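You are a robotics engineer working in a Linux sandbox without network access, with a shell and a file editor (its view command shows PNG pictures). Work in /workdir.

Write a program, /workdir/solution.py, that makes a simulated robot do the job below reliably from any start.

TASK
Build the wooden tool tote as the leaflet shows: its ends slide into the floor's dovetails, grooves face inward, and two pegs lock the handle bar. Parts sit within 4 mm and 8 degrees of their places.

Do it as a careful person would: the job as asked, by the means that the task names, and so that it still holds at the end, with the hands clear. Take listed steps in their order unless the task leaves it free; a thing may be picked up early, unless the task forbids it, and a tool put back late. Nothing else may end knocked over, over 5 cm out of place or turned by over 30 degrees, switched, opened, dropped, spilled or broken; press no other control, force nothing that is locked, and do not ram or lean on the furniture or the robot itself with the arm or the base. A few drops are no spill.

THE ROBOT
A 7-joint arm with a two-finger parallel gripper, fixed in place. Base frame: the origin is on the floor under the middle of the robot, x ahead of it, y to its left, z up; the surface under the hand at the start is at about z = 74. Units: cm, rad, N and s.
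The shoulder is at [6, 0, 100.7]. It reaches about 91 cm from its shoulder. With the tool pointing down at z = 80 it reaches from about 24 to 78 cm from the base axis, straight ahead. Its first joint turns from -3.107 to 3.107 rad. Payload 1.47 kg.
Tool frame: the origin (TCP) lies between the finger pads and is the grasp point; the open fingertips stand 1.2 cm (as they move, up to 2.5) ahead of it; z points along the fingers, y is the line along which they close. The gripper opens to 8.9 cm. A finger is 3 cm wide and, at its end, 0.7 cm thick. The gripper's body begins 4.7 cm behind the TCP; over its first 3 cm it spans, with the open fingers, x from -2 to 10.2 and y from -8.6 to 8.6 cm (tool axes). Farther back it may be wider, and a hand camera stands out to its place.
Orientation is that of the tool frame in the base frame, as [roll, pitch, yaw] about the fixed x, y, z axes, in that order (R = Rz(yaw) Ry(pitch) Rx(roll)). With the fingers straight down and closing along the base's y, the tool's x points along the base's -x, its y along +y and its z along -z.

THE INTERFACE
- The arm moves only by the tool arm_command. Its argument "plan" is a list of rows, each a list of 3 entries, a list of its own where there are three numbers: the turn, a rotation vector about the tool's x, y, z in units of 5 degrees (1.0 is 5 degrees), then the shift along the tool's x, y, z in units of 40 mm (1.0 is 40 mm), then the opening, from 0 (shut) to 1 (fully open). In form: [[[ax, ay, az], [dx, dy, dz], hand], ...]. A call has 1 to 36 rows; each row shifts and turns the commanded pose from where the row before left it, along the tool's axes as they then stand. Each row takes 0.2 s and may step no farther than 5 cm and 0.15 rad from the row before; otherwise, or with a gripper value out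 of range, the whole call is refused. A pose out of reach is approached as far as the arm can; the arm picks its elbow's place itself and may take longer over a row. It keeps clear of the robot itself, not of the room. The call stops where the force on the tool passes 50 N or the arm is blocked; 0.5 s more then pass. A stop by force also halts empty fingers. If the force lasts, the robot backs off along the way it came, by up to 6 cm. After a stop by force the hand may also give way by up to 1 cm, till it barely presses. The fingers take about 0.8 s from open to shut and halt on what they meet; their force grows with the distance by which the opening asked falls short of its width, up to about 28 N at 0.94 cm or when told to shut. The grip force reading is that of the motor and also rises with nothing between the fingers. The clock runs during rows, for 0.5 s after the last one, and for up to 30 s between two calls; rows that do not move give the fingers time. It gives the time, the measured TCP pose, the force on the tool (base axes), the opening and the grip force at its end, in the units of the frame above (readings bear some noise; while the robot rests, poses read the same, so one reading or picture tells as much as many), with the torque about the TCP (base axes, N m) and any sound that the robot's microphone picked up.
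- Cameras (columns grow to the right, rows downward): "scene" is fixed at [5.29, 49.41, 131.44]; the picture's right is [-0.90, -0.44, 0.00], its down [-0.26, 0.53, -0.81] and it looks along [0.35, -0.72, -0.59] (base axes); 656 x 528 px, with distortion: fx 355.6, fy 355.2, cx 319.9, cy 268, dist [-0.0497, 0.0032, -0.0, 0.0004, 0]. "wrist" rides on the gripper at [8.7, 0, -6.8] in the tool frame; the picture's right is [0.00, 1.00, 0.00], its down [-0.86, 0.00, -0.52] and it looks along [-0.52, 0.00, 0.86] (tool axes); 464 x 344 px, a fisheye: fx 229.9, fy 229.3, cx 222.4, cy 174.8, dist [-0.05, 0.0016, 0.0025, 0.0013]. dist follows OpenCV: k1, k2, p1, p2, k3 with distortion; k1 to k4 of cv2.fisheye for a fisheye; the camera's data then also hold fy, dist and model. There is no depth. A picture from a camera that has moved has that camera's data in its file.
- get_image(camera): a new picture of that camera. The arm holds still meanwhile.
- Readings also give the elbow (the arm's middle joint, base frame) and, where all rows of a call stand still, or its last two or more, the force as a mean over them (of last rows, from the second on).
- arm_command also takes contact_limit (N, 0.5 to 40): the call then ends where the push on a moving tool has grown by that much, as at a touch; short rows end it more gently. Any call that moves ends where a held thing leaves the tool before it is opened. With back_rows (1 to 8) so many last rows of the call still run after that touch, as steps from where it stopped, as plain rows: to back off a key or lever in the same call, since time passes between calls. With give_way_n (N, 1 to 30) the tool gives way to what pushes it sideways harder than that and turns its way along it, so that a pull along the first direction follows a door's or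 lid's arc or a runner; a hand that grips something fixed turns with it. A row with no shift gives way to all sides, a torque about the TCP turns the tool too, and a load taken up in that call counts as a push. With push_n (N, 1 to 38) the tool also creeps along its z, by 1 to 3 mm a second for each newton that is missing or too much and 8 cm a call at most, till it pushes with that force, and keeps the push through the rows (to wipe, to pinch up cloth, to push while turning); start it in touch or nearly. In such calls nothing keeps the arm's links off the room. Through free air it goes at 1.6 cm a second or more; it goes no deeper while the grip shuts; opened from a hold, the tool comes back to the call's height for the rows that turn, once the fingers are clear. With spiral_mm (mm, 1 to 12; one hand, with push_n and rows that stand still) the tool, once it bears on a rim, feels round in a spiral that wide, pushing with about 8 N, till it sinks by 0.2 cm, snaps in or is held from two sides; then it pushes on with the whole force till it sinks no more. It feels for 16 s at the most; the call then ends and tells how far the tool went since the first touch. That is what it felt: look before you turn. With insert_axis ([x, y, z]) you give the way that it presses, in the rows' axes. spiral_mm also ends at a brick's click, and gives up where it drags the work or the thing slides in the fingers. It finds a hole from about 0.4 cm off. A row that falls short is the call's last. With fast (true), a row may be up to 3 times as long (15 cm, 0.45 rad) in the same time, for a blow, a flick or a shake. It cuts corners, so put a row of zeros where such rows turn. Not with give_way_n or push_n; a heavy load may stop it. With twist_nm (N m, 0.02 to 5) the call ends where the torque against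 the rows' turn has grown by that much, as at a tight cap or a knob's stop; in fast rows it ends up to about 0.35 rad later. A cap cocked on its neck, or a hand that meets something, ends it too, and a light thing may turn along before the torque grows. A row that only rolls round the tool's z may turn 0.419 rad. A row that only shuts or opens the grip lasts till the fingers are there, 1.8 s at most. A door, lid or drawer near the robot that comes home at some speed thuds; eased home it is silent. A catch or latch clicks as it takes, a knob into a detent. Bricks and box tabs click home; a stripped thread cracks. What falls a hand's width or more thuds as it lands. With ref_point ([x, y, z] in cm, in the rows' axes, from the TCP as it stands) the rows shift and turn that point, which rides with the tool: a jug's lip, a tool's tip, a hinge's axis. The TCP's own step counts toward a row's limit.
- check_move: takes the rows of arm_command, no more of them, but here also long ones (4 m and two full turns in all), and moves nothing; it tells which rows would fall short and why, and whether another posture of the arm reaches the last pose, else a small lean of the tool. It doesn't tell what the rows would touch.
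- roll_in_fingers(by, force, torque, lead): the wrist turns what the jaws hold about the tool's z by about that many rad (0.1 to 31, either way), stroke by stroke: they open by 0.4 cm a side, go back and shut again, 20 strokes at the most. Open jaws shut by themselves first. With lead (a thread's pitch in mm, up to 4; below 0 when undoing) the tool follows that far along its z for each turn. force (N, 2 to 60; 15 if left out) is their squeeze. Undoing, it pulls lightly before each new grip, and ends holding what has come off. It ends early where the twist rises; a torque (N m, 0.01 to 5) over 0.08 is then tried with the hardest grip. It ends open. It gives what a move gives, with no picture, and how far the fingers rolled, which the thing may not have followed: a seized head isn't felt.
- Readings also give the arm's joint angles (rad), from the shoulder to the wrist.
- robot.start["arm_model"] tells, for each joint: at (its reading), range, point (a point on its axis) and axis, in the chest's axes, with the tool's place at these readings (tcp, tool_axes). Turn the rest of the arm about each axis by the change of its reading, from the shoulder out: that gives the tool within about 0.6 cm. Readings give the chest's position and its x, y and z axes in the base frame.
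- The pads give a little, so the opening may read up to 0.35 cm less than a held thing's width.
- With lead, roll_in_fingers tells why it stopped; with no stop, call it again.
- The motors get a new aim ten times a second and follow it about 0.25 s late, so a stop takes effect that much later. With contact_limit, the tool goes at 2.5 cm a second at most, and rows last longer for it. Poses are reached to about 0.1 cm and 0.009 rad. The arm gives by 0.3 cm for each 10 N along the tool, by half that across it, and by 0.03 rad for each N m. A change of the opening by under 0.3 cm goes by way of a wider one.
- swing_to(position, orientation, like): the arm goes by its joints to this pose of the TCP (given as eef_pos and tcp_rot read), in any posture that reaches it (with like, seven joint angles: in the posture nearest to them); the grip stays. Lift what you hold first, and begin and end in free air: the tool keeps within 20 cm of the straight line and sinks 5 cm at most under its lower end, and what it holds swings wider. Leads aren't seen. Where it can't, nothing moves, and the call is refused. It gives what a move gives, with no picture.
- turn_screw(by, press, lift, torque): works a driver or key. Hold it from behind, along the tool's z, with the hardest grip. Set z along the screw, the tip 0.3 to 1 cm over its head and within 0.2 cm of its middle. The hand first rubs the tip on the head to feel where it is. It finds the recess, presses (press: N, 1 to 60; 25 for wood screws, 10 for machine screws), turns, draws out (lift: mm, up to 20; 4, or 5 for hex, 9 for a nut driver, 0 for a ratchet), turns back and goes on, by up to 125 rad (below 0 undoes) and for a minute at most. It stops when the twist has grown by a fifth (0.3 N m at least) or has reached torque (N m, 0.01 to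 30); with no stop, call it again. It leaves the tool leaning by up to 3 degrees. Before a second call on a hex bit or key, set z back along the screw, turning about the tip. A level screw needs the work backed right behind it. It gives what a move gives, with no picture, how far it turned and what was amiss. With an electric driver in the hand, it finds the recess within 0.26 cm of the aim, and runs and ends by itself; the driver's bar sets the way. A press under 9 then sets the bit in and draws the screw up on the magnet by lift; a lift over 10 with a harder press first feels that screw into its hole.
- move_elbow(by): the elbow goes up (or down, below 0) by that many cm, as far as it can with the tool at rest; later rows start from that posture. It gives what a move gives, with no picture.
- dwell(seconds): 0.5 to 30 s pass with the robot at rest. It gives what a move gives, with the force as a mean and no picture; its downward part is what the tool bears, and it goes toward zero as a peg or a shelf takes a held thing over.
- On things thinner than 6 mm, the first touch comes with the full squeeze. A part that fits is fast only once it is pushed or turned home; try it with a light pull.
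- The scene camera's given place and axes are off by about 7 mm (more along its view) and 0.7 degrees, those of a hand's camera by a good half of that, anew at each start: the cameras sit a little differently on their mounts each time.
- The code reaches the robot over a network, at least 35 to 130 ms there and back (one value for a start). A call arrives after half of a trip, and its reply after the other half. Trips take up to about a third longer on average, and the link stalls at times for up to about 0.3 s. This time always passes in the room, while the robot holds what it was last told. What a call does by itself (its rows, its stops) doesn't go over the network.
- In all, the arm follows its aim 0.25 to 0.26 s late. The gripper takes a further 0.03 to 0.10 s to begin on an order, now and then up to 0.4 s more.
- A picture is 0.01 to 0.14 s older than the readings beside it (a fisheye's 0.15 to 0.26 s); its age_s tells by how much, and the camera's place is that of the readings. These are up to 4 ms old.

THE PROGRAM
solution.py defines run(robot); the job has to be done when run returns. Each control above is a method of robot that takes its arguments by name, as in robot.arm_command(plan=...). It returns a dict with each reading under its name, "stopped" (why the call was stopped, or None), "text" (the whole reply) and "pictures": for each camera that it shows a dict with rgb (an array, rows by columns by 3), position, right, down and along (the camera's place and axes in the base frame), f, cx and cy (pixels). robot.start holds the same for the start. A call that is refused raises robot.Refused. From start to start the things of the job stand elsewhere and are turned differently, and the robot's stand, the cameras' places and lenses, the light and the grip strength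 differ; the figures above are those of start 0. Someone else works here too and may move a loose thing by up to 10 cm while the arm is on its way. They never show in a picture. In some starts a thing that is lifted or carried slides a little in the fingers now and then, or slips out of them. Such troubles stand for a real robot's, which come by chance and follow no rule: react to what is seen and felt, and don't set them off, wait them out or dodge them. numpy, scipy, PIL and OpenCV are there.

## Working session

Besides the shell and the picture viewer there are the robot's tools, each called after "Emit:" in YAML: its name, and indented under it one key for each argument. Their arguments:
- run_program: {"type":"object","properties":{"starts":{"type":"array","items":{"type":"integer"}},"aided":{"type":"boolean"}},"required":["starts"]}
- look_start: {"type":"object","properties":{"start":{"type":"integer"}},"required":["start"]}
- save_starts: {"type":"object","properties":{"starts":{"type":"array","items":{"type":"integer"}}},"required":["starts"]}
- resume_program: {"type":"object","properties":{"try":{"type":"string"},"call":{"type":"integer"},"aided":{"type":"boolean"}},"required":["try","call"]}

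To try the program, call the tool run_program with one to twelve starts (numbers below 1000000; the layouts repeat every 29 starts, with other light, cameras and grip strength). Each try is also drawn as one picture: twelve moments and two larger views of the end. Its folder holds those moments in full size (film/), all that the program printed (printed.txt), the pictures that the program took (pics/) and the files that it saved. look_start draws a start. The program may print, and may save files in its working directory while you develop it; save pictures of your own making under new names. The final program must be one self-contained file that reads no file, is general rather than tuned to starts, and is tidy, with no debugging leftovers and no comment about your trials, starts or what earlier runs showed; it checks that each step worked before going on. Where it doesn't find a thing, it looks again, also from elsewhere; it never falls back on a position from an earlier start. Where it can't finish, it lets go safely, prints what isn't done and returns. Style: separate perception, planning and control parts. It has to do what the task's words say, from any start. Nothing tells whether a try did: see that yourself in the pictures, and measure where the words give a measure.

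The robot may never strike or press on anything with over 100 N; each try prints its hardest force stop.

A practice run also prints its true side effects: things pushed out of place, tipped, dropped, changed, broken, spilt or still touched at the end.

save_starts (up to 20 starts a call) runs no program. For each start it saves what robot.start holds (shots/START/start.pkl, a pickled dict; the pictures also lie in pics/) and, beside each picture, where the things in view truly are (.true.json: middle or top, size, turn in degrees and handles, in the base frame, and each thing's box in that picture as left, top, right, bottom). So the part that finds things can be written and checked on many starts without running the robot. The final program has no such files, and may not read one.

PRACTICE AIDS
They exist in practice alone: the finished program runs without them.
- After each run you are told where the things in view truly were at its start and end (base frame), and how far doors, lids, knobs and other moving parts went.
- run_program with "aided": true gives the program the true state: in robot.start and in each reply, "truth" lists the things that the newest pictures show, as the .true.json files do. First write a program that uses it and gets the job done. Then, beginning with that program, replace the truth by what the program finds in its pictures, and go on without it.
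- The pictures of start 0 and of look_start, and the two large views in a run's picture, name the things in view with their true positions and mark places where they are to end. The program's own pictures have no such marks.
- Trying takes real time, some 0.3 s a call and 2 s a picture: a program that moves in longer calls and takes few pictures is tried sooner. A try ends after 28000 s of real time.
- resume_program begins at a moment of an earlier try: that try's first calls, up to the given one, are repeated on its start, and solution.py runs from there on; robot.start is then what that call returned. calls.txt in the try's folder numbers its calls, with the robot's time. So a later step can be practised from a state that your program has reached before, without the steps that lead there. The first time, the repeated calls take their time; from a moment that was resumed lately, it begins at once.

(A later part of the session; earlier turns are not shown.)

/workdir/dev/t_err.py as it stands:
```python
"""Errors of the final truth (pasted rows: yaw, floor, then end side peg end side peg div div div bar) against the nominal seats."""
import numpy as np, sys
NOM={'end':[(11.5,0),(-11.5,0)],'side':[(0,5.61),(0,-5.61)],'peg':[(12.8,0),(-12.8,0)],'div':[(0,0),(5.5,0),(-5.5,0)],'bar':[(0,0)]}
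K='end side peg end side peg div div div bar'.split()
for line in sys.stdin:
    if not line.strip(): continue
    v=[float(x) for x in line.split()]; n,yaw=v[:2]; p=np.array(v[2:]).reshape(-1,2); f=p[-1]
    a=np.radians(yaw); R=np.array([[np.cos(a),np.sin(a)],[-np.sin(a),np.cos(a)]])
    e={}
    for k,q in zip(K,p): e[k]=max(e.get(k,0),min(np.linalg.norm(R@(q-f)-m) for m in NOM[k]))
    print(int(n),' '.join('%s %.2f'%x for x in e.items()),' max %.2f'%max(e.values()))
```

```bash
cd /workdir; sed -n 1,95p src/4_planning.py; sed -n 184,490p src/4_planning.py
```

```text
# ======================================================================================
# Planning
# ======================================================================================

SHOULDER = np.array([6.0, 0.0, 100.7])
ARM_LENGTH = 64.9      # from the shoulder to the wrist, stretched out
WRIST_OFFSET = (24.7, 7.6)    # from the TCP to the wrist, along the tool and across it
CLEAR_Z = 19.5         # at this height over the board the empty hand clears the tote
DOWN = np.array([0.0, 0.0, -1.0])
FINGER_PLAY = 1.3      # how much wider than a part the fingers open
SAG = 1.2              # how far a carried part may slide in the fingers without touching anything

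# Where the parts belong, in the floor's frame and in the leaflet's order.
SEATS = {
    "first end": shift(SLOT_X, 0, FLOOR_TOP - TAIL_HEIGHT),
    "second end": shift(-SLOT_X, 0, FLOOR_TOP - TAIL_HEIGHT) @ turn("z", 180),
    "first side": shift(0, GROOVE_Y, 0.3) @ turn("z", 180),
    "second side": shift(0, -GROOVE_Y, 0.3),
    "first divider": shift(5.5, 0, FLOOR_TOP),
    "second divider": shift(0, 0, FLOOR_TOP),
    "third divider": shift(-5.5, 0, FLOOR_TOP),
    "handle bar": shift(0, 0, 12.7),
    "first peg": shift(PEG_HOLE_X, 0, 13.7 - PEG_SHANK),
    "second peg": shift(-PEG_HOLE_X, 0, 13.7 - PEG_SHANK),
}
ENDS = ("first end", "second end")

# The ends slide easily in their dovetails, so they are looked over once more before the bar goes in.
STEPS = (*list(SEATS)[:7], *ENDS, *list(SEATS)[7:])

# The parts that take each kind of part, and the height on it at which they first meet.
TAKERS = {SIDE: (ENDS, 7.2), DIVIDER: (("first side", "second side"), 5.6), BAR: (ENDS, 0.0),
          PEG: (("handle bar",), PEG_SHANK)}

# The half turns that leave a part the same.
SYMMETRIES = {END: "", SIDE: "", DIVIDER: "xyz", BAR: "xyz", PEG: "z"}

# How deep a part goes into its rack.
RACK_DEPTH = {END: 2.4, SIDE: 2.2, DIVIDER: 1.8, BAR: 0.0, PEG: 2.0}

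# Where there is room to lay a part down: x, y and the level.
OPEN_SPOTS = [(0, 0, FLOOR_TOP), (-3, -11, 0), (-3, 11, 0), (26, 0, 0), (-27, 1, 0), (27, 11, 0)]

# How the parts can be pinched: the axis across the fingers, the width, the points between the pads,
# and whether that holds the part exactly enough to fit it.
PINCHES = {
    END: [(0, 1.2, [(0, 0, 10.3)], True), (0, 1.2, [(0, y, 3) for y in (-3.5, 3.5)], False),
          (2, 5.7, [(0, y, 3.75) for y in (-7.0, -6.7, -6.1, 6.1, 6.7, 7.0)], False)],
    SIDE: [(1, 1.0, [(x, 0, z) for x in (-8, -2, 2, 8) for z in (1.8, 5.4)], True),
           (2, 7.2, [(x, 0, 3.6) for x in (-8, -2, 2, 8)], False)],
    DIVIDER: [(0, 0.8, [(0, y, z) for y in (-3.5, -2.5, 0, 2.5, 3.5) for z in (1.1, 4.57)], True),
              (2, 5.67, [(0, y, 2.83) for y in (-3.5, -2, 0, 2, 3.5)], False)],
    BAR: [(axis, 2.0, [(side * x, 0, 0) for x in spots for side in (-1, 1)], exact)
          for spots, exact in (((3, 6, 8), True), ((11,), False)) for axis in (1, 2)],
    PEG: [(0, 1.16, [(0, 0, 4.75)], True), (0, 1.16, [(0, 0, 3.6), (0, 0, 2.2)], False),
          (1, 2.36, [(0, 0, 4.3), (0, 0, 5.0)], False), (2, 4.97, [(0, 0, 2.48)], False)],
}


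def downward(x, y, z, facing=90, lean=0):
    """A tool pose that points down, with the camera towards the heading `facing` and the fingers leaning that way."""
    return shift(x, y, z) @ turn("z", facing) @ turn("x", 180) @ turn("y", lean)


SURVEY_POSES = [downward(0, 0, 25), downward(-20, 0, 21, 90, 20), downward(-10, -2, 19.5, 10),
                downward(4, 0, 9, 0), downward(4, 0, 9, 90, -15), downward(2, 0, 9, 180), downward(22, -2, 19.5)]
REVIEW_POSES = [downward(9, -5, 22, 135, 20), downward(-9, -5, 22, 45, 20), downward(0, -3, 25, 90, 10)]


def lookout(azimuth):
    """A pose in the base frame, high over the table, from which to look for the board."""
    return turn("z", azimuth) @ downward(42, 0, TABLE_Z + 38, 0, 20)


def search_poses(near):
    """Rounds of tool poses from which to look for a part: around a point, over the whole board, then obliquely."""
    x, y = np.clip(near[0], -26, 26), np.clip(near[1], -10, 6)
    return [[downward(x + 11, y - 2, 23, 160, 20), downward(x, y - 7, 23, 90, 20), downward(x - 11, y - 2, 23, 20, 20)],
            [downward(u, -8, 27, 90, 25) for u in (-24, 0, 24)],
            [downward(x - 14, y - 8, 21, 45, 45), downward(x, y + 1, 21, 90, 0), downward(x + 14, y - 8, 21, 135, 45)]]


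def ready_joints(goal):
    """A posture with the elbow up for a tool pose that points down."""
    azimuth = np.arctan2(*(goal[:2, 3] - SHOULDER[:2])[::-1])
    roll = (azimuth - np.radians(heading(goal)) + np.pi) % (2 * np.pi) - np.pi
    return [float(azimuth), -0.4, 0.0, 2.1, 0.0, 1.3, float(roll)]


def namings(shape):
    return [pose()] + [shape.turned(axis, 180) for axis in SYMMETRIES[shape]]



def press_pose(seat):
    """Where the shut fingertips touch a peg that is home, clear of the end beside it."""
    x, y, z = apply(seat, (0, 0, PEG.high[2] + 0.1 + fingertip_lead(0)))
    return downward(x + 0.3 * np.sign(x), y, z)


def blocks(other, part, joint, world):
    """Whether another part lies in the way that a part takes into its joint."""
    way = np.r_[joint.poses_from(joint.left(joint.mouth)), [joint.start]]
    return other.shape.distance(apply(inverse(world.place_of(other)) @ way, part.shape.skin)).min() < 1.2


def rack_joints(shape, room, on_end=False):
    """The ways into the free racks for a shape; a plate can also stand on end in them."""
    stances = [pose()]
    if on_end:
        stances = [turn("xyz"[np.argmin(shape.size)], angle) for angle in (90, -90) if shape not in (BAR, PEG)]
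    joints = []
    for (kind, rack), stance, half_turn in itertools.product(RACKS.values(), stances, (0, 180)):
        if kind is shape and room.clearance(rack, [shape.middle]) > 0.3:
            corners = apply(stance, shape.corners)
            foot = corners[corners[:, 2] < corners[:, 2].min() + 0.01]
            stance = shift(*-(foot.min(0) + foot.max(0)) / 2) @ stance
            goal = shift(z=0.1 + shape.low[2]) @ rack @ turn("z", half_turn) @ stance
            if room.clearance(goal, shape.skin) > -0.15:
                joints.append(Joint(goal, DOWN, (RACK_DEPTH[shape],)))
    return joints


def lying_joints(shape, room):
    """The ways to lay a part down: on top of an empty rack, where the fingers get well round it, or on the board."""
    spots = [(*rack[:2, 3], RACK_DEPTH[kind], heading(rack) + 90 * (kind is not SIDE), 180)
             for kind, rack in RACKS.values() if kind in (END, SIDE, DIVIDER) and shape in (SIDE, DIVIDER)]
    spots += [(x, y, z, 0, 45) for x, y, z in OPEN_SPOTS]
    stances = [turn("x", face) if shape in (SIDE, BAR) else turn("z", 90) @ turn("y", face) for face in (90, -90)]
    stances += [turn("x", edge) for edge in (76, -76) if shape is PEG]
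    joints = []
    for (x, y, z, along, step), stance in itertools.product(spots, stances):
        lying = stance @ shift(*-shape.middle)
        for yaw in range(0, 360, step):
            goal = shift(x, y, z - apply(lying, shape.corners)[:, 2].min()) @ turn("z", along + yaw) @ lying
            if room.clearance(shift(z=0.6) @ goal, shape.skin) > 0.5:
                joints.append(Joint(goal, DOWN, ()))
    return joints


@functools.lru_cache(maxsize=None)
def grips_of(shape):
    """For each pinch, a stack of tool poses in the part's frame, the width and whether it is fit for the joints."""
    grips = []
    for axis, width, points, exact in PINCHES[shape]:
        closing, depth = [turn("z", -90), pose(), turn("x", 90)][axis], shift(z=1.2 - fingertip_lead(width))
        grips.append((np.array([shift(*point) @ closing @ turn("y", angle) @ turn("z", flip) @ depth
                                for point, angle, flip in itertools.product(points, range(0, 360, 15), (0, 180))]),
                      width, exact))
    return grips


def tool_poses(c):
    """The poses for rows of position, facing and two tilts."""
    rotations = Rotation.from_rotvec(c[:, 3:4] * (0, 0, 1)) * Rotation.from_rotvec(np.c_[c[:, 4:], np.zeros(len(c))])
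    return poses(c[:, :3], rotations * Rotation.from_rotvec((np.pi, 0, 0)))


def leg_poses(a, b, cm, rad):
    """Poses from one set of tool coordinates to another, at most so far apart."""
    count = max(np.linalg.norm(b[:3] - a[:3]) / cm, np.linalg.norm(b[3:] - a[3:]) / rad, 1)
    return tool_poses(np.linspace(a, b, int(np.ceil(count)) + 1)[1:])


# A way to move a part: how its frame is renamed, the tool's pose in that frame, the width held,
# the shift from which the tool comes in, and the joint to which the part goes.
Move = collections.namedtuple("Move", "naming grip width run_up joint")


class Planner:
    """Chooses grips and ways for the hand that keep clear of all known things but the part to be moved."""
    MARGIN = 1.1

    def __init__(self, world, part=None, leeway=0.0, spare=0.12):
        self.room, self.part, self.spare = world.room(part, leeway), part, spare
        self.place = part and world.place_of(part)
        self.shoulder = apply(inverse(world.kit.T), SHOULDER)

    def in_reach(self, T):
        """For each of a stack of tool poses, whether the arm is long enough for it."""
        back = T[:, :3, 3] - WRIST_OFFSET[0] * T[:, :3, 2] - self.shoulder
        along = (back * T[:, :3, 2]).sum(1)
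        across = np.linalg.norm(np.cross(back, T[:, :3, 2]), axis=1)
        return np.hypot(along, across - WRIST_OFFSET[1]) < ARM_LENGTH - 1

    def coordinates(self, T):
        """Position, facing and tilts of a tool pose. The facing is counted so that the wrist keeps off its stop."""
        R = Rotation.from_matrix(T[:3, :3] * (1, -1, -1))
        ahead = np.arctan2(*(T[:2, 3] - self.shoulder[:2])[::-1])
        facing = (2 * np.arctan2(*R.as_quat()[2:]) - ahead + np.pi) % (2 * np.pi) - np.pi + ahead
        return np.r_[T[:3, 3], facing, (Rotation.from_rotvec((0, 0, -facing)) * R).as_rotvec()[:2]]

    @staticmethod
    def _corners(path):
        """Poses along a path of tool coordinates; each corner comes twice, so that the arm does not cut it."""
        legs = [leg_poses(a, b, np.inf, 0.6) for a, b in zip(path, path[1:]) if np.abs(a - b).max() > 1e-6]
        return [T for leg in legs for T in (*leg, leg[-1])]

    def overhead(self, T, z):
        """The tool pose raised to a height, unless it is above, and drawn in as far as the arm's length asks."""
        inward = np.r_[unit(self.shoulder[:2] - T[:2, 3]), 0]
        options = poses(np.outer(np.arange(0, 8, 0.25), inward), Rotation.identity()) @ at_height(T, max(T[2, 3], z))
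        return options[np.argmax(self.in_reach(options))]

    def overpass(self, start, goal, opening):
        """A way for the empty hand over everything."""
        a, b = self.coordinates(start), self.coordinates(goal)
        for z in np.arange(CLEAR_Z, 40, 2):
            high_a, high_b = (self.coordinates(self.overhead(T, z)) for T in (start, goal))
            if self.room.clearance(leg_poses(high_a, high_b, 1.5, 0.1), hand_shape(opening).skin, 0).min() > 1.4:
                return self._corners([a, high_a, high_b, b])
        raise Trouble("there is no free way for the hand")

    def load(self, grip, width, sag=SAG):
        """Points on the hand and on the held part, in the tool's frame, with room for the part to slide so far."""
        part = apply(inverse(grip), self.part.shape.skin)
        return np.vstack([hand_shape(width).skin[::2], part[::2], part + (0, 0, sag)])

    def clear_above(self, T, load):
        """The tool pose raised till its load is clear of everything."""
        for rise in np.arange(0, 18, 0.25):
            if self.room.clearance(shift(z=rise) @ T, load, 0) > self.MARGIN:
                return shift(z=rise) @ T
        raise Trouble("there is no room above it")

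    def route(self, start, goal, load):
        """A free way for the loaded hand that is short, low and well inside the board, as poses after the start."""
        a, b = self.coordinates(start), self.coordinates(self.clear_above(goal, load))
        rises = (0, 1.5, 3, 5, 8, 11, 14, 18)
        stops = [tuple(a[:2]), tuple(b[:2]), *itertools.product(range(-32, 33, 8), (-11.5, -9.5, -7, 0, 7, 9.5, 11.5))]
        paths = np.array([[a, (*a[:2], za, *a[3:]), (a[0], y if square else a[1], za, *a[3:]), (x, y, za, *turned),
                           (x, y, zb, *turned), (*b[:2], zb, *b[3:]), b]
                          for za, zb, (x, y), turned, square in
                          itertools.product(a[2] + rises, b[2] + rises, stops, (a[3:], b[3:]), (False, True))])
        lengths = np.linalg.norm(np.diff(paths[..., :3], axis=1), axis=2)
        heights = (paths[:, 1:, 2] + paths[:, :-1, 2]) / 2 - min(a[2], b[2])
        breadth = np.ptp(apply(self.place, self.part.shape.corners)[:, 1])
        outward = np.maximum(np.abs(paths[..., 1]) + breadth / 2 - 13, 0)
        risks = 0.15 * heights + 0.7 * (outward[:, 1:] + outward[:, :-1])
        costs = (lengths * (1 + risks) + 2 * (lengths > 0.01)).sum(1)

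        @functools.lru_cache(maxsize=None)
        def free(p, q):
            leg = leg_poses(np.array(p), np.array(q), 0.9, 0.06)
            return self.in_reach(leg).all() and self.room.clearance(leg, load, 0).min() > self.MARGIN - 0.3

        for path in paths[np.argsort(costs)]:
            corners = [tuple(c) for c in path]
            if all(free(p, q) for p, q in zip(corners, corners[1:])):
                return self._corners(path)
        raise Trouble("there is no free way for it")

    def hand_fits(self, T, width):
        """For each of a stack of tool poses, whether the hand has room there, both shut on a width and opened."""
        skin = np.vstack([hand_shape(opening).skin for opening in (width, min(width + FINGER_PLAY, FULL_OPENING))])
        fingers = skin[:, 2] > -2
        least = np.minimum(self.room.clearance(T, skin[fingers]), self.room.clearance(T, skin[~fingers]) - 0.28)
        return (least > self.spare) & self.in_reach(T)

    def _strain(self, T):
        """How awkward a tool pose is for the arm."""
        c = self.coordinates(T)
        ahead = np.arctan2(*(T[:2, 3] - self.shoulder[:2])[::-1])
        inward = max(-unit(T[:2, 3] - self.shoulder[:2]) @ T[:2, 2], 0)
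        return c[4:] @ c[4:] + 0.01 * (c[3] - ahead) ** 4 + 0.3 * inward ** 2

    def run_up(self, place, grip, width):
        """The shift that takes the opened hand off the part to where it can rise freely; or None."""
        shape, tool = self.part.shape, place @ grip
        hand, shifts = hand_shape(min(width + FINGER_PLAY, FULL_OPENING)).skin, []
        for way in (upward(tool), -tool[:3, 2]):
            tools = np.array([shift(*(back * way)) @ tool for back in range(16)])
            apart = shape.distance(apply(inverse(place) @ tools, hand)).min(1)
            length = np.argmax(apart > 1.4)
            low, high = tools[length], self.overhead(tools[length], max(CLEAR_Z, tools[length, 2, 3] + 10))
            above = np.array([between(low, high, rise / (high - low)[2, 3]) for rise in (0, 2, 4, 7, 10)])
            if (length and apart[:length].min() > 0.15 and self.hand_fits(np.r_[tools[1:length], above], width).all()
                    and shape.distance(apply(inverse(place) @ above, hand)).min() > 1):
                shifts.append(length * way)
        return min(shifts, key=np.linalg.norm, default=None)

    def _drawn_back(self, tools, width):
        """Those of the tool poses for which the hand finds room within 2 cm, each drawn back as far as it needs."""
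        ways = np.array([upward(T) for T in tools]).reshape(-1, 3)
        raised = poses(2 * ways, Rotation.identity()) @ tools
        fits = self.hand_fits(raised, width)
        tools, ways, raised = tools[fits], ways[fits], raised[fits]
        for step in (2, 1, 0.5, 0.25, 0.125, 0.06):
            lower = poses(-step * ways, Rotation.identity()) @ raised
            better = self.hand_fits(lower, width) & (lower[:, 2, 3] > tools[:, 2, 3] - 1e-6)
            raised[better] = lower[better]
        return raised

    def holds(self):
        """For each pinch, the grips that the hand can take on the part where it is, with enough of it on the pads."""
        holds = []
        for grips, width, exact in grips_of(self.part.shape):
            tools = self.place @ grips
            grips = inverse(self.place) @ self._drawn_back(tools[tools[:, 2, 2] < 0.05], width)
            pad = np.mgrid[-1.45:1.5:0.1, 0:1, -2.95:0:0.1].reshape(3, -1).T + (0, 0, fingertip_lead(width))
            areas = (self.part.shape.distance(apply(grips, pad)) < 0).sum(1) * 0.01
            areas *= self.part.shape.distance(apply(grips, hand_shape(width + 0.4).skin)).min(1) > 0.1
            holds.append((grips[areas > 0.3], areas[areas > 0.3], width, exact))
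        return holds

    def _options(self, joints, exact_only, entered):
        """Joints, namings and grips with which the hand has room at both ends of the way, each with a cost."""
        shape = self.part.shape
        for joint, naming, (grips, areas, width, exact) in itertools.product(joints, namings(shape), self.holds):
            place, grips = self.place @ naming, inverse(naming) @ grips
            if (exact_only and not exact) or (entered and not joint.holds(place)):
                continue
            index = np.flatnonzero((joint.goal @ grips)[:, 2, 2] < 0.05)
            for i in index[self.hand_fits(joint.goal @ grips[index], width)]:
                grip, tools = grips[i], (place @ grips[i], joint.goal @ grips[i])
                lever = sum(np.linalg.norm((T[:3, :3] @ (apply(grip, (0, 0, 1.2)) - shape.middle))[:2])
                            for T in (place, joint.goal))
                cost = sum(map(self._strain, tools)) + (0.02 + 0.04 / areas[i] ** 2) * lever + 0.01 * gap(*tools)
                yield cost + 0.5 * (shape is BAR and not tip_in_view(grip)), joint, naming, grip, width

    def moves(self, joints, exact_only, entered=False):
        """The ways to take the part into one of the joints, the easiest first."""
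        for _, joint, naming, grip, width in sorted(self._options(joints, exact_only, entered), key=lambda o: o[0]):
            place = self.place @ naming
            if self.hand_fits(joint.poses_from(joint.left(place if entered else joint.mouth)) @ grip, width).all():
                run_up = self.run_up(place, grip, width)
                if run_up is not None and self.run_up(joint.goal, grip, width) is not None:
                    yield Move(naming, grip, width, run_up, joint)

    def _behind(self, way):
        """Tool poses in the part's frame from which the shut fingertips push it along a direction, the best first."""
        shape, lead, ahead = self.part.shape, fingertip_lead(0), np.degrees(np.arctan2(way[1], way[0]))
        x, y, _ = apply(self.place, shape.middle)
        heights = apply(self.place, shape.corners)[:, 2]
        backs = poses(np.outer(np.arange(0, 20, 0.2), -way), Rotation.identity())
        tips = hand_shape(0).skin[hand_shape(0).skin[:, 2] > -1]
        for lean, facing, z in itertools.product((0, 20, -20, 40, -40), (90, 270, 0, 180), (0.35, 0.8, 1.5)):
            tool = downward(x, y, heights.min() + z, ahead + facing, lean) @ shift(1.6 * np.sign(lean), 0, -lead)
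            grips = inverse(self.place) @ backs @ tool
            apart = shape.distance(apply(grips, tips)).min(1)
            if apart.min() < -0.15 and apart[-1] > 0.4:
                yield grips[np.flatnonzero(apart < 0.4)[-1] + 1]

    def _promise(self, place):
        """How good it would be to have pushed the part to a place, where it falls flat if it can."""
        shape = self.part.shape
        flat = self.room.lowered(levelled(place, shape, np.argmin(shape.size))[None], shape.skin)[0]
        x, y, z = apply(place, shape.middle)
        if apply(flat, shape.middle)[2] < z - 0.4:
            place = settled(shift(z=0.2) @ flat, shape)
        grips = sum(self.in_reach(shift(z=8) @ place @ hold[0]).sum() for hold in self.supposing(place).holds)
        return min(grips, 25) - 0.2 * gap(self.place, place) - max(abs(x) - 34, 0) - 2 * max(abs(y) - 11, 0)

    def pushes(self):
        """The ways to push the part off with the shut fingertips, the most promising first."""
        skin = self.part.shape.skin + np.linalg.solve(self.place[:3, :3], (0, 0, 0.3))
        ways, least = [], min(self.room.clearance(self.place, skin), 0) - 0.12
        for far, angle in itertools.product((2.5, 4.5, 7, 11), range(0, 360, 30)):
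            way = np.array([shift(*apply(turn("z", angle), (x, 0, 0))) @ self.place for x in np.linspace(0, far, 22)])
            if self.room.clearance(way, skin).min() > least:
                ways.append(way)
        for way in sorted(ways, key=lambda way: -self._promise(way[-1])):
            joint = Joint(way[-1], unit(way[-1, :3, 3] - way[0, :3, 3]), ())
            for grip in self._behind(joint.way):
                run_up = self.run_up(self.place, grip, 0) if self.hand_fits(way[::3] @ grip, 0).all() else None
                if run_up is not None:
                    yield Move(pose(), grip, 0, run_up, joint)

    def supposing(self, place):
        """A planner for the part at another place."""
        other = copy.copy(self)
        other.place = place
        vars(other).pop("holds", None)
        return other

    def outline(self, move, start, straight):
        """The main tool poses of a move, straight or carried, to try whether the arm reaches them; or none."""
        tool = self.place @ move.naming @ move.grip
        try:
            way = self.overpass(start, shift(*move.run_up) @ tool, move.width) + [tool]
            if not straight:
                load = self.load(move.grip, move.width)
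                way += self.route(self.clear_above(tool, load), move.joint.start @ move.grip, load)
        except Trouble:
            return []
        return way + [move.joint.goal @ move.grip]


def upward(tool):
    """The steepest direction in which the fingers can slide along the faces that they pinch."""
    return unit(-DOWN - tool[2, 1] * tool[:3, 1]) if abs(tool[2, 1]) < 0.9 else -tool[:3, 2]


def tip_in_view(grip):
    """Whether the wrist camera has the bar's leading tip before it, with this grip."""
    x, y, z = apply(inverse(grip @ CAMERA_MOUNT), (BAR.low[0] - 1.5, 0, 1))
    return np.hypot(x, y) < 0.85 * z and y < 0
```

Emit:
run_program:
  starts: [232,233,234,235,236,237,238,239,240,241,242,243]
  aided: false

```text
start 232: the program ran to its end; ended at 765 s after 261 calls; force stops 0; side effects: none; picture: runs/040_start232/film.png
truly, at the start (base frame, cm): tote end middle [37.5, 20.0, 82.4], turned -90.0 degrees; tote side middle [32.0, -27.0, 78.8], turned -90.0 degrees; oak peg middle [50.5, -25.0, 78.1], turned -90.0 degrees; tote end middle [37.5, 26.8, 82.4], turned 90.0 degrees; tote side middle [38.2, -27.0, 78.8], turned 90.0 degrees; oak peg middle [50.5, -31.0, 78.1], turned -90.0 degrees; tote divider middle [37.5, 33.5, 78.0], turned -90.0 degrees; tote divider middle [53.0, 22.5, 78.0], turned -90.0 degrees; tote divider middle [53.0, 30.0, 78.0], turned -90.0 degrees; oak handle bar middle [56.3, 0.0, 77.4], turned -90.0 degrees; tote floor middle [44.5, 0.0, 76.1], turned -90.0 degrees; tote board middle [44.5, 0.0, 75.8], turned -90.0 degrees
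truly, at the end (base frame, cm): tote end middle [44.5, -11.5, 83.4], turned -90.0 degrees; tote side middle [38.8, 0.1, 79.1], turned -90.0 degrees; oak peg middle [44.5, -12.8, 88.2], turned -91.0 degrees; tote end middle [44.5, 11.5, 83.4], turned 90.0 degrees; tote side middle [50.2, 0.1, 79.1], turned 90.0 degrees; oak peg middle [44.6, 12.8, 88.2], turned -90.0 degrees; tote divider middle [44.5, 5.6, 79.8], turned -90.0 degrees; tote divider middle [44.4, -5.4, 79.8], turned -90.0 degrees; tote divider middle [44.5, 0.0, 79.8], turned -90.0 degrees; oak handle bar middle [44.6, 0.0, 87.9], turned -90.0 degrees; tote floor middle [44.5, 0.0, 76.1], turned -90.0 degrees; tote board middle [44.5, 0.0, 75.8], turned -90.0 degrees; tote leaflet middle [73.9, -9.0, 87.3], turned -97.0 degrees
The tote is built.

start 233: the program ran to its end; ended at 736 s after 267 calls; force stops 0; side effects: none; picture: runs/040_start233/film.png
truly, at the start (base frame, cm): tote end middle [23.0, 44.2, 82.4], turned -45.0 degrees; tote side middle [52.3, 7.1, 78.8], turned -45.0 degrees; oak peg middle [64.0, 21.6, 78.1], turned -45.0 degrees; tote end middle [18.2, 49.0, 82.4], turned 135.0 degrees; tote side middle [56.7, 11.5, 78.8], turned 135.0 degrees; oak peg middle [68.2, 17.3, 78.1], turned -45.0 degrees; tote divider middle [13.4, 53.7, 78.0], turned -45.0 degrees; tote divider middle [32.2, 56.9, 78.0], turned -45.0 degrees; tote divider middle [26.9, 62.2, 78.0], turned -45.0 degrees; oak handle bar middle [50.4, 43.3, 77.4], turned -45.0 degrees; tote floor middle [42.1, 35.0, 76.1], turned -45.0 degrees; tote board middle [42.1, 35.0, 75.8], turned -45.0 degrees
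truly, at the end (base frame, cm): tote end middle [50.2, 27.0, 83.4], turned -45.0 degrees; tote side middle [38.0, 31.1, 79.1], turned -45.0 degrees; oak peg middle [51.0, 26.0, 88.2], turned -45.0 degrees; tote end middle [33.9, 43.2, 83.4], turned 135.0 degrees; tote side middle [46.1, 39.1, 79.1], turned 135.0 degrees; oak peg middle [32.9, 44.2, 88.2], turned -45.0 degrees; tote divider middle [38.2, 39.0, 79.8], turned -45.0 degrees; tote divider middle [46.0, 31.2, 79.8], turned -45.0 degrees; tote divider middle [42.1, 35.1, 79.8], turned -45.0 degrees; oak handle bar middle [42.0, 35.1, 87.9], turned -45.0 degrees; tote floor middle [42.1, 35.1, 76.1], turned -45.0 degrees; tote board middle [42.1, 35.0, 75.8], turned -45.0 degrees; tote leaflet middle [63.5, 52.2, 87.3], turned -47.0 degrees
The tote is built.

start 234: the program ran to its end; ended at 680 s after 254 calls; force stops 0; side effects: none; picture: runs/040_start234/film.png
truly, at the start (base frame, cm): tote end middle [19.4, 47.7, 82.4], turned -45.0 degrees; tote side middle [48.8, 10.6, 78.8], turned -45.0 degrees; oak peg middle [60.5, 25.1, 78.1], turned -45.0 degrees; tote end middle [14.6, 52.5, 82.4], turned 135.0 degrees; tote side middle [53.2, 15.0, 78.8], turned 135.0 degrees; oak peg middle [64.7, 20.9, 78.1], turned -45.0 degrees; tote divider middle [9.9, 57.3, 78.0], turned -45.0 degrees; tote divider middle [28.6, 60.5, 78.0], turned -45.0 degrees; tote divider middle [23.3, 65.8, 78.0], turned -45.0 degrees; oak handle bar middle [46.9, 46.9, 77.4], turned -45.0 degrees
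truly, at the end (base frame, cm): tote end middle [46.8, 30.5, 83.4], turned -45.0 degrees; tote side middle [34.6, 34.6, 79.1], turned -45.0 degrees; oak peg middle [47.6, 29.5, 88.2], turned -45.0 degrees; tote end middle [30.4, 46.7, 83.4], turned 135.0 degrees; tote side middle [42.6, 42.6, 79.1], turned 135.0 degrees; oak peg middle [29.5, 47.6, 88.2], turned -45.0 degrees; tote divider middle [34.7, 42.5, 79.8], turned -45.0 degrees; tote divider middle [42.5, 34.7, 79.8], turned -45.0 degrees; tote divider middle [38.6, 38.6, 79.8], turned -45.0 degrees; oak handle bar middle [38.5, 38.6, 87.9], turned -45.0 degrees; tote floor middle [38.6, 38.6, 76.1], turned -45.0 degrees; tote board middle [38.5, 38.5, 75.8], turned -45.0 degrees; tote leaflet middle [53.9, 65.9, 87.3], turned -55.0 degrees
The tote is built.

start 235: the program ran to its end; ended at 714 s after 262 calls; force stops 0; side effects: none; picture: runs/040_start235/film.png
truly, at the start (base frame, cm): tote end middle [37.5, 30.0, 82.4], turned -90.0 degrees; tote side middle [32.0, -17.0, 78.8], turned -90.0 degrees; oak peg middle [50.5, -15.0, 78.1], turned -90.0 degrees; tote end middle [37.5, 36.8, 82.4], turned 90.0 degrees; tote side middle [38.2, -17.0, 78.8], turned 90.0 degrees; oak peg middle [50.5, -21.0, 78.1], turned -90.0 degrees; tote divider middle [37.5, 43.5, 78.0], turned -90.0 degrees; tote divider middle [53.0, 32.5, 78.0], turned -90.0 degrees; tote divider middle [53.0, 40.0, 78.0], turned -90.0 degrees; oak handle bar middle [56.3, 10.0, 77.4], turned -90.0 degrees; tote floor middle [44.5, 10.0, 76.1], turned -90.0 degrees; tote board middle [44.5, 10.0, 75.8], turned -90.0 degrees
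truly, at the end (base frame, cm): tote end middle [44.5, -1.5, 83.4], turned -90.0 degrees; tote side middle [38.9, 10.1, 79.1], turned -90.0 degrees; oak peg middle [44.4, -2.7, 88.2], turned -90.0 degrees; tote end middle [44.6, 21.6, 83.4], turned 90.0 degrees; tote side middle [50.2, 10.1, 79.1], turned 90.0 degrees; oak peg middle [44.5, 23.0, 88.2], turned -90.0 degrees; tote divider middle [44.6, 15.6, 79.8], turned -90.0 degrees; tote divider middle [44.5, 4.6, 79.8], turned -90.0 degrees; tote divider middle [44.6, 10.1, 79.8], turned -90.0 degrees; oak handle bar middle [44.5, 10.2, 87.9], turned -90.0 degrees; tote floor middle [44.6, 10.0, 76.1], turned -90.0 degrees; tote board middle [44.5, 10.0, 75.8], turned -90.0 degrees; tote leaflet middle [74.5, 6.1, 87.3], turned -93.0 degrees
The tote is built.

start 236: the program ran to its end; ended at 689 s after 258 calls; force stops 0; side effects: none; picture: runs/040_start236/film.png
truly, at the start (base frame, cm): tote end middle [15.9, 58.3, 82.4], turned -45.0 degrees; tote side middle [45.3, 21.2, 78.8], turned -45.0 degrees; oak peg middle [56.9, 35.7, 78.1], turned -45.0 degrees; tote end middle [11.1, 63.1, 82.4], turned 135.0 degrees; tote side middle [49.6, 25.6, 78.8], turned 135.0 degrees; oak peg middle [61.2, 31.5, 78.1], turned -45.0 degrees; tote divider middle [6.4, 67.9, 78.0], turned -45.0 degrees; tote divider middle [25.1, 71.1, 78.0], turned -45.0 degrees; tote divider middle [19.8, 76.4, 78.0], turned -45.0 degrees; oak handle bar middle [43.3, 57.5, 77.4], turned -45.0 degrees
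truly, at the end (base frame, cm): tote end middle [43.2, 41.1, 83.4], turned -45.0 degrees; tote side middle [31.1, 45.2, 79.1], turned -45.0 degrees; oak peg middle [44.1, 40.1, 88.2], turned -45.0 degrees; tote end middle [26.9, 57.4, 83.4], turned 135.0 degrees; tote side middle [39.1, 53.2, 79.1], turned 135.0 degrees; oak peg middle [25.9, 58.3, 88.2], turned -42.0 degrees; tote divider middle [31.2, 53.1, 79.8], turned -45.0 degrees; tote divider middle [39.0, 45.3, 79.8], turned -45.0 degrees; tote divider middle [35.1, 49.2, 79.8], turned -45.0 degrees; oak handle bar middle [35.0, 49.2, 87.9], turned -45.0 degrees; tote floor middle [35.0, 49.2, 76.1], turned -45.0 degrees; tote board middle [35.0, 49.1, 75.8], turned -45.0 degrees; tote leaflet middle [57.7, 65.9, 87.3], turned -42.0 degrees
The tote is built.

start 237: the program ran to its end; ended at 688 s after 246 calls; force stops 0; side effects: none; picture: runs/040_start237/film.png
truly, at the start (base frame, cm): tote end middle [15.9, 44.2, 82.4], turned -45.0 degrees; tote side middle [45.3, 7.1, 78.8], turned -45.0 degrees; oak peg middle [56.9, 21.6, 78.1], turned -45.0 degrees; tote end middle [11.1, 49.0, 82.4], turned 135.0 degrees; tote side middle [49.6, 11.5, 78.8], turned 135.0 degrees; oak peg middle [61.2, 17.3, 78.1], turned -45.0 degrees; tote divider middle [6.4, 53.7, 78.0], turned -45.0 degrees; tote divider middle [25.1, 56.9, 78.0], turned -45.0 degrees; tote divider middle [19.8, 62.2, 78.0], turned -45.0 degrees; oak handle bar middle [43.3, 43.3, 77.4], turned -45.0 degrees; tote floor middle [35.0, 35.0, 76.1], turned -45.0 degrees; tote board middle [35.0, 35.0, 75.8], turned -45.0 degrees
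truly, at the end (base frame, cm): tote end middle [43.1, 26.8, 83.4], turned -45.0 degrees; tote side middle [31.0, 31.0, 79.1], turned -45.0 degrees; oak peg middle [44.0, 26.0, 88.2], turned -45.0 degrees; tote end middle [26.9, 43.2, 83.4], turned 135.0 degrees; tote side middle [39.0, 39.0, 79.1], turned 135.0 degrees; oak peg middle [26.0, 44.1, 88.2], turned -45.0 degrees; tote divider middle [31.1, 38.9, 79.8], turned -45.0 degrees; tote divider middle [38.9, 31.0, 79.8], turned -45.0 degrees; tote divider middle [35.1, 35.0, 79.8], turned -45.0 degrees; oak handle bar middle [35.0, 35.0, 87.9], turned -45.0 degrees; tote floor middle [35.0, 35.0, 76.1], turned -45.0 degrees; tote board middle [35.0, 35.0, 75.8], turned -45.0 degrees; tote leaflet middle [48.6, 59.7, 87.3], turned -46.0 degrees
The tote is built.

start 238: the program ran to its end; ended at 736 s after 256 calls; force stops 0; side effects: none; picture: runs/040_start238/film.png
truly, at the start (base frame, cm): tote end middle [37.5, 20.0, 82.4], turned -90.0 degrees; tote side middle [32.0, -27.0, 78.8], turned -90.0 degrees; oak peg middle [50.5, -25.0, 78.1], turned -90.0 degrees; tote end middle [37.5, 26.8, 82.4], turned 90.0 degrees; tote side middle [38.2, -27.0, 78.8], turned 90.0 degrees; oak peg middle [50.5, -31.0, 78.1], turned -90.0 degrees; tote divider middle [37.5, 33.5, 78.0], turned -90.0 degrees; tote divider middle [53.0, 22.5, 78.0], turned -90.0 degrees; tote divider middle [53.0, 30.0, 78.0], turned -90.0 degrees; oak handle bar middle [56.3, 0.0, 77.4], turned -90.0 degrees; tote floor middle [44.5, 0.0, 76.1], turned -90.0 degrees; tote board middle [44.5, 0.0, 75.8], turned -90.0 degrees
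truly, at the end (base frame, cm): tote end middle [44.5, -11.5, 83.4], turned -90.0 degrees; tote side middle [38.9, 0.1, 79.1], turned -90.0 degrees; oak peg middle [44.5, -12.8, 88.2], turned -90.0 degrees; tote end middle [44.5, 11.6, 83.4], turned 90.0 degrees; tote side middle [50.2, 0.1, 79.1], turned 90.0 degrees; oak peg middle [44.5, 12.9, 88.2], turned -90.0 degrees; tote divider middle [44.5, 5.6, 79.8], turned -90.0 degrees; tote divider middle [44.5, -5.4, 79.8], turned -90.0 degrees; tote divider middle [44.5, 0.1, 79.8], turned -90.0 degrees; oak handle bar middle [44.5, 0.0, 87.9], turned -90.0 degrees; tote floor middle [44.5, 0.0, 76.1], turned -90.0 degrees; tote board middle [44.5, 0.0, 75.8], turned -90.0 degrees; tote leaflet middle [71.2, 5.9, 87.3], turned -91.0 degrees
The tote is built.

start 239: the program ran to its end; ended at 704 s after 252 calls; force stops 0; side effects: none; picture: runs/040_start239/film.png
truly, at the start (base frame, cm): tote end middle [19.4, 47.7, 82.4], turned -45.0 degrees; tote side middle [48.8, 10.6, 78.8], turned -45.0 degrees; oak peg middle [60.5, 25.1, 78.1], turned -45.0 degrees; tote end middle [14.6, 52.5, 82.4], turned 135.0 degrees; tote side middle [53.2, 15.0, 78.8], turned 135.0 degrees; oak peg middle [64.7, 20.9, 78.1], turned -45.0 degrees; tote divider middle [9.9, 57.3, 78.0], turned -45.0 degrees; tote divider middle [28.6, 60.5, 78.0], turned -45.0 degrees; tote divider middle [23.3, 65.8, 78.0], turned -45.0 degrees; oak handle bar middle [46.9, 46.9, 77.4], turned -45.0 degrees; tote floor middle [38.5, 38.5, 76.1], turned -45.0 degrees; tote board middle [38.5, 38.5, 75.8], turned -45.0 degrees; tote leaflet middle [54.9, 66.1, 87.3], turned -34.0 degrees
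truly, at the end (base frame, cm): tote end middle [46.7, 30.5, 83.4], turned -45.0 degrees; tote side middle [34.4, 34.6, 79.1], turned -45.0 degrees; oak peg middle [47.8, 29.6, 88.2], turned -45.0 degrees; tote end middle [30.3, 46.7, 83.4], turned 135.0 degrees; tote side middle [42.5, 42.6, 79.1], turned 135.0 degrees; oak peg middle [29.4, 47.6, 88.2], turned -45.0 degrees; tote divider middle [34.7, 42.5, 79.8], turned -45.0 degrees; tote divider middle [42.4, 34.7, 79.8], turned -45.0 degrees; tote divider middle [38.5, 38.6, 79.8], turned -46.0 degrees; oak handle bar middle [38.6, 38.6, 87.9], turned -45.0 degrees; tote floor middle [38.6, 38.6, 76.1], turned -45.0 degrees; tote board middle [38.5, 38.5, 75.8], turned -45.0 degrees; tote leaflet middle [54.9, 66.1, 87.3], turned -34.0 degrees
The tote is built.

start 240: the program ran to its end; ended at 704 s after 258 calls; force stops 0; side effects: none; picture: runs/040_start240/film.png
truly, at the start (base frame, cm): tote end middle [37.5, 30.0, 82.4], turned -90.0 degrees; tote side middle [32.0, -17.0, 78.8], turned -90.0 degrees; oak peg middle [50.5, -15.0, 78.1], turned -90.0 degrees; tote end middle [37.5, 36.8, 82.4], turned 90.0 degrees; tote side middle [38.2, -17.0, 78.8], turned 90.0 degrees; oak peg middle [50.5, -21.0, 78.1], turned -90.0 degrees; tote divider middle [37.5, 43.5, 78.0], turned -90.0 degrees; tote divider middle [53.0, 32.5, 78.0], turned -90.0 degrees; tote divider middle [53.0, 40.0, 78.0], turned -90.0 degrees; oak handle bar middle [56.3, 10.0, 77.4], turned -90.0 degrees; tote floor middle [44.5, 10.0, 76.1], turned -90.0 degrees; tote board middle [44.5, 10.0, 75.8], turned -90.0 degrees
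truly, at the end (base frame, cm): tote end middle [44.5, -1.5, 83.4], turned -90.0 degrees; tote side middle [38.9, 10.1, 79.1], turned -90.0 degrees; oak peg middle [44.6, -2.8, 88.2], turned -90.0 degrees; tote end middle [44.6, 21.6, 83.4], turned 90.0 degrees; tote side middle [50.2, 10.1, 79.1], turned 90.0 degrees; oak peg middle [44.5, 22.9, 88.2], turned -90.0 degrees; tote divider middle [44.5, 15.6, 79.8], turned -90.0 degrees; tote divider middle [44.5, 4.6, 79.8], turned -90.0 degrees; tote divider middle [44.6, 10.1, 79.8], turned -90.0 degrees; oak handle bar middle [44.5, 10.0, 87.9], turned -90.0 degrees; tote floor middle [44.6, 10.0, 76.1], turned -90.0 degrees; tote board middle [44.5, 10.0, 75.8], turned -90.0 degrees; tote leaflet middle [75.1, 4.2, 87.3], turned -90.0 degrees
The tote is built.

start 241: the program ran to its end; ended at 689 s after 250 calls; force stops 0; side effects: none; picture: runs/040_start241/film.png
truly, at the start (base frame, cm): tote end middle [15.9, 51.3, 82.4], turned -45.0 degrees; tote side middle [45.3, 14.1, 78.8], turned -45.0 degrees; oak peg middle [56.9, 28.6, 78.1], turned -45.0 degrees; tote end middle [11.1, 56.1, 82.4], turned 135.0 degrees; tote side middle [49.6, 18.5, 78.8], turned 135.0 degrees; oak peg middle [61.2, 24.4, 78.1], turned -45.0 degrees; tote divider middle [6.4, 60.8, 78.0], turned -45.0 degrees; tote divider middle [25.1, 64.0, 78.0], turned -45.0 degrees; tote divider middle [19.8, 69.3, 78.0], turned -45.0 degrees; oak handle bar middle [43.3, 50.4, 77.4], turned -45.0 degrees
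truly, at the end (base frame, cm): tote end middle [43.1, 34.0, 83.4], turned -45.0 degrees; tote side middle [31.0, 38.2, 79.1], turned -45.0 degrees; oak peg middle [44.0, 33.0, 88.2], turned -45.0 degrees; tote end middle [26.9, 50.4, 83.4], turned 135.0 degrees; tote side middle [39.0, 46.2, 79.1], turned 135.0 degrees; oak peg middle [26.0, 51.2, 88.2], turned -46.0 degrees; tote divider middle [31.1, 46.1, 79.8], turned -45.0 degrees; tote divider middle [38.9, 38.3, 79.8], turned -45.0 degrees; tote divider middle [35.0, 42.2, 79.8], turned -45.0 degrees; oak handle bar middle [34.9, 42.2, 87.9], turned -45.0 degrees; tote floor middle [35.0, 42.2, 76.1], turned -45.0 degrees; tote board middle [35.0, 42.1, 75.8], turned -45.0 degrees; tote leaflet middle [48.8, 68.1, 87.3], turned -45.0 degrees
The tote is built.

start 242: the program ran to its end; ended at 733 s after 266 calls; force stops 0; side effects: none; picture: runs/040_start242/film.png
truly, at the start (base frame, cm): tote end middle [23.0, 51.3, 82.4], turned -45.0 degrees; tote side middle [52.3, 14.1, 78.8], turned -45.0 degrees; oak peg middle [64.0, 28.6, 78.1], turned -45.0 degrees; tote end middle [18.2, 56.1, 82.4], turned 135.0 degrees; tote side middle [56.7, 18.5, 78.8], turned 135.0 degrees; oak peg middle [68.2, 24.4, 78.1], turned -45.0 degrees; tote divider middle [13.4, 60.8, 78.0], turned -45.0 degrees; tote divider middle [32.2, 64.0, 78.0], turned -45.0 degrees; tote divider middle [26.9, 69.3, 78.0], turned -45.0 degrees; oak handle bar middle [50.4, 50.4, 77.4], turned -45.0 degrees; tote floor middle [42.1, 42.1, 76.1], turned -45.0 degrees; tote board middle [42.1, 42.1, 75.8], turned -45.0 degrees; tote leaflet middle [64.4, 61.1, 87.3], turned -37.0 degrees
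truly, at the end (base frame, cm): tote end middle [50.3, 34.0, 83.4], turned -45.0 degrees; tote side middle [38.1, 38.1, 79.1], turned -45.0 degrees; oak peg middle [51.2, 33.0, 88.2], turned -45.0 degrees; tote end middle [34.0, 50.2, 83.4], turned 135.0 degrees; tote side middle [46.1, 46.1, 79.1], turned 135.0 degrees; oak peg middle [33.1, 51.2, 88.2], turned -45.0 degrees; tote divider middle [38.3, 46.0, 79.8], turned -45.0 degrees; tote divider middle [46.1, 38.2, 79.8], turned -45.0 degrees; tote divider middle [42.2, 42.1, 79.8], turned -45.0 degrees; oak handle bar middle [42.1, 42.1, 87.9], turned -45.0 degrees; tote floor middle [42.2, 42.1, 76.1], turned -45.0 degrees; tote board middle [42.1, 42.1, 75.8], turned -45.0 degrees; tote leaflet middle [64.4, 61.1, 87.3], turned -37.0 degrees
The tote is built.

start 243: the program ran to its end; ended at 747 s after 266 calls; force stops 0; side effects: none; picture: runs/040_start243/film.png
truly, at the start (base frame, cm): tote end middle [8.8, 51.3, 82.4], turned -45.0 degrees; tote side middle [38.2, 14.1, 78.8], turned -45.0 degrees; oak peg middle [49.9, 28.6, 78.1], turned -45.0 degrees; tote end middle [4.0, 56.1, 82.4], turned 135.0 degrees; tote side middle [42.6, 18.5, 78.8], turned 135.0 degrees; oak peg middle [54.1, 24.4, 78.1], turned -45.0 degrees; tote divider middle [-0.7, 60.8, 78.0], turned -45.0 degrees; tote divider middle [18.0, 64.0, 78.0], turned -45.0 degrees; tote divider middle [12.7, 69.3, 78.0], turned -45.0 degrees; oak handle bar middle [36.3, 50.4, 77.4], turned -45.0 degrees; tote floor middle [27.9, 42.1, 76.1], turned -45.0 degrees; tote board middle [27.9, 42.1, 75.8], turned -45.0 degrees
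truly, at the end (base frame, cm): tote end middle [36.0, 33.9, 83.4], turned -45.0 degrees; tote side middle [23.9, 38.2, 79.1], turned -45.0 degrees; oak peg middle [36.8, 32.9, 88.2], turned -45.0 degrees; tote end middle [19.9, 50.3, 83.4], turned 135.0 degrees; tote side middle [32.0, 46.1, 79.1], turned 135.0 degrees; oak peg middle [18.9, 51.3, 88.2], turned -45.0 degrees; tote divider middle [24.0, 46.0, 79.8], turned -45.0 degrees; tote divider middle [31.8, 38.2, 79.8], turned -45.0 degrees; tote divider middle [27.9, 42.1, 79.8], turned -45.0 degrees; oak handle bar middle [27.9, 42.1, 87.9], turned -46.0 degrees; tote floor middle [28.0, 42.1, 76.1], turned -45.0 degrees; tote board middle [27.9, 42.1, 75.8], turned -45.0 degrees; tote leaflet middle [50.3, 60.3, 87.3], turned -49.0 degrees
The tote is built.
```

```bash
cd /workdir; cat src/[0-9]*.py | cmp - solution.py && cmp solution.py runs/040_start243/solution.py && echo same; cd dev; python3 t_err.py <<E
232 -90 44.5 -11.5 38.8 0.1 44.5 -12.8 44.5 11.5 50.2 0.1 44.6 12.8 44.5 5.6 44.4 -5.4 44.5 0.0 44.6 0.0 44.5 0.0
233 -45 50.2 27.0 38.0 31.1 51.0 26.0 33.9 43.2 46.1 39.1 32.9 44.2 38.2 39.0 46.0 31.2 42.1 35.1 42.0 35.1 42.1 35.1
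234 -45 46.8 30.5 34.6 34.6 47.6 29.5 30.4 46.7 42.6 42.6 29.5 47.6 34.7 42.5 42.5 34.7 38.6 38.6 38.5 38.6 38.6 38.6
235 -90 44.5 -1.5 38.9 10.1 44.4 -2.7 44.6 21.6 50.2 10.1 44.5 23.0 44.6 15.6 44.5 4.6 44.6 10.1 44.5 10.2 44.6 10.0
236 -45 43.2 41.1 31.1 45.2 44.1 40.1 26.9 57.4 39.1 53.2 25.9 58.3 31.2 53.1 39.0 45.3 35.1 49.2 35.0 49.2 35.0 49.2
237 -45 43.1 26.8 31.0 31.0 44.0 26.0 26.9 43.2 39.0 39.0 26.0 44.1 31.1 38.9 38.9 31.0 35.1 35.0 35.0 35.0 35.0 35.0
238 -90 44.5 -11.5 38.9 0.1 44.5 -12.8 44.5 11.6 50.2 0.1 44.5 12.9 44.5 5.6 44.5 -5.4 44.5 0.1 44.5 0.0 44.5 0.0
239 -45 46.7 30.5 34.4 34.6 47.8 29.6 30.3 46.7 42.5 42.6 29.4 47.6 34.7 42.5 42.4 34.7 38.5 38.6 38.6 38.6 38.6 38.6
240 -90 44.5 -1.5 38.9 10.1 44.6 -2.8 44.6 21.6 50.2 10.1 44.5 22.9 44.5 15.6 44.5 4.6 44.6 10.1 44.5 10.0 44.6 10.0
241 -45 43.1 34.0 31.0 38.2 44.0 33.0 26.9 50.4 39.0 46.2 26.0 51.2 31.1 46.1 38.9 38.3 35.0 42.2 34.9 42.2 35.0 42.2
242 -45 50.3 34.0 38.1 38.1 51.2 33.0 34.0 50.2 46.1 46.1 33.1 51.2 38.3 46.0 46.1 38.2 42.2 42.1 42.1 42.1 42.2 42.1
243 -45 36.0 33.9 23.9 38.2 36.8 32.9 19.9 50.3 32.0 46.1 18.9 51.3 24.0 46.0 31.8 38.2 27.9 42.1 27.9 42.1 28.0 42.1
E
```

```text
same
232 end 0.00 side 0.13 peg 0.10 div 0.14 bar 0.10  max 0.14
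233 end 0.08 side 0.14 peg 0.16 div 0.02 bar 0.10  max 0.16
234 end 0.08 side 0.05 peg 0.07 div 0.02 bar 0.10  max 0.10
235 end 0.10 side 0.13 peg 0.22 div 0.14 bar 0.22  max 0.22
236 end 0.08 side 0.14 peg 0.07 div 0.11 bar 0.00  max 0.14
237 end 0.08 side 0.05 peg 0.07 div 0.11 bar 0.00  max 0.11
238 end 0.10 side 0.13 peg 0.10 div 0.10 bar 0.00  max 0.13
239 end 0.17 side 0.24 peg 0.16 div 0.10 bar 0.00  max 0.24
240 end 0.10 side 0.13 peg 0.14 div 0.14 bar 0.10  max 0.14
241 end 0.08 side 0.05 peg 0.16 div 0.02 bar 0.10  max 0.16
242 end 0.08 side 0.14 peg 0.07 div 0.02 bar 0.10  max 0.14
243 end 0.15 side 0.15 peg 0.29 div 0.11 bar 0.10  max 0.29
```

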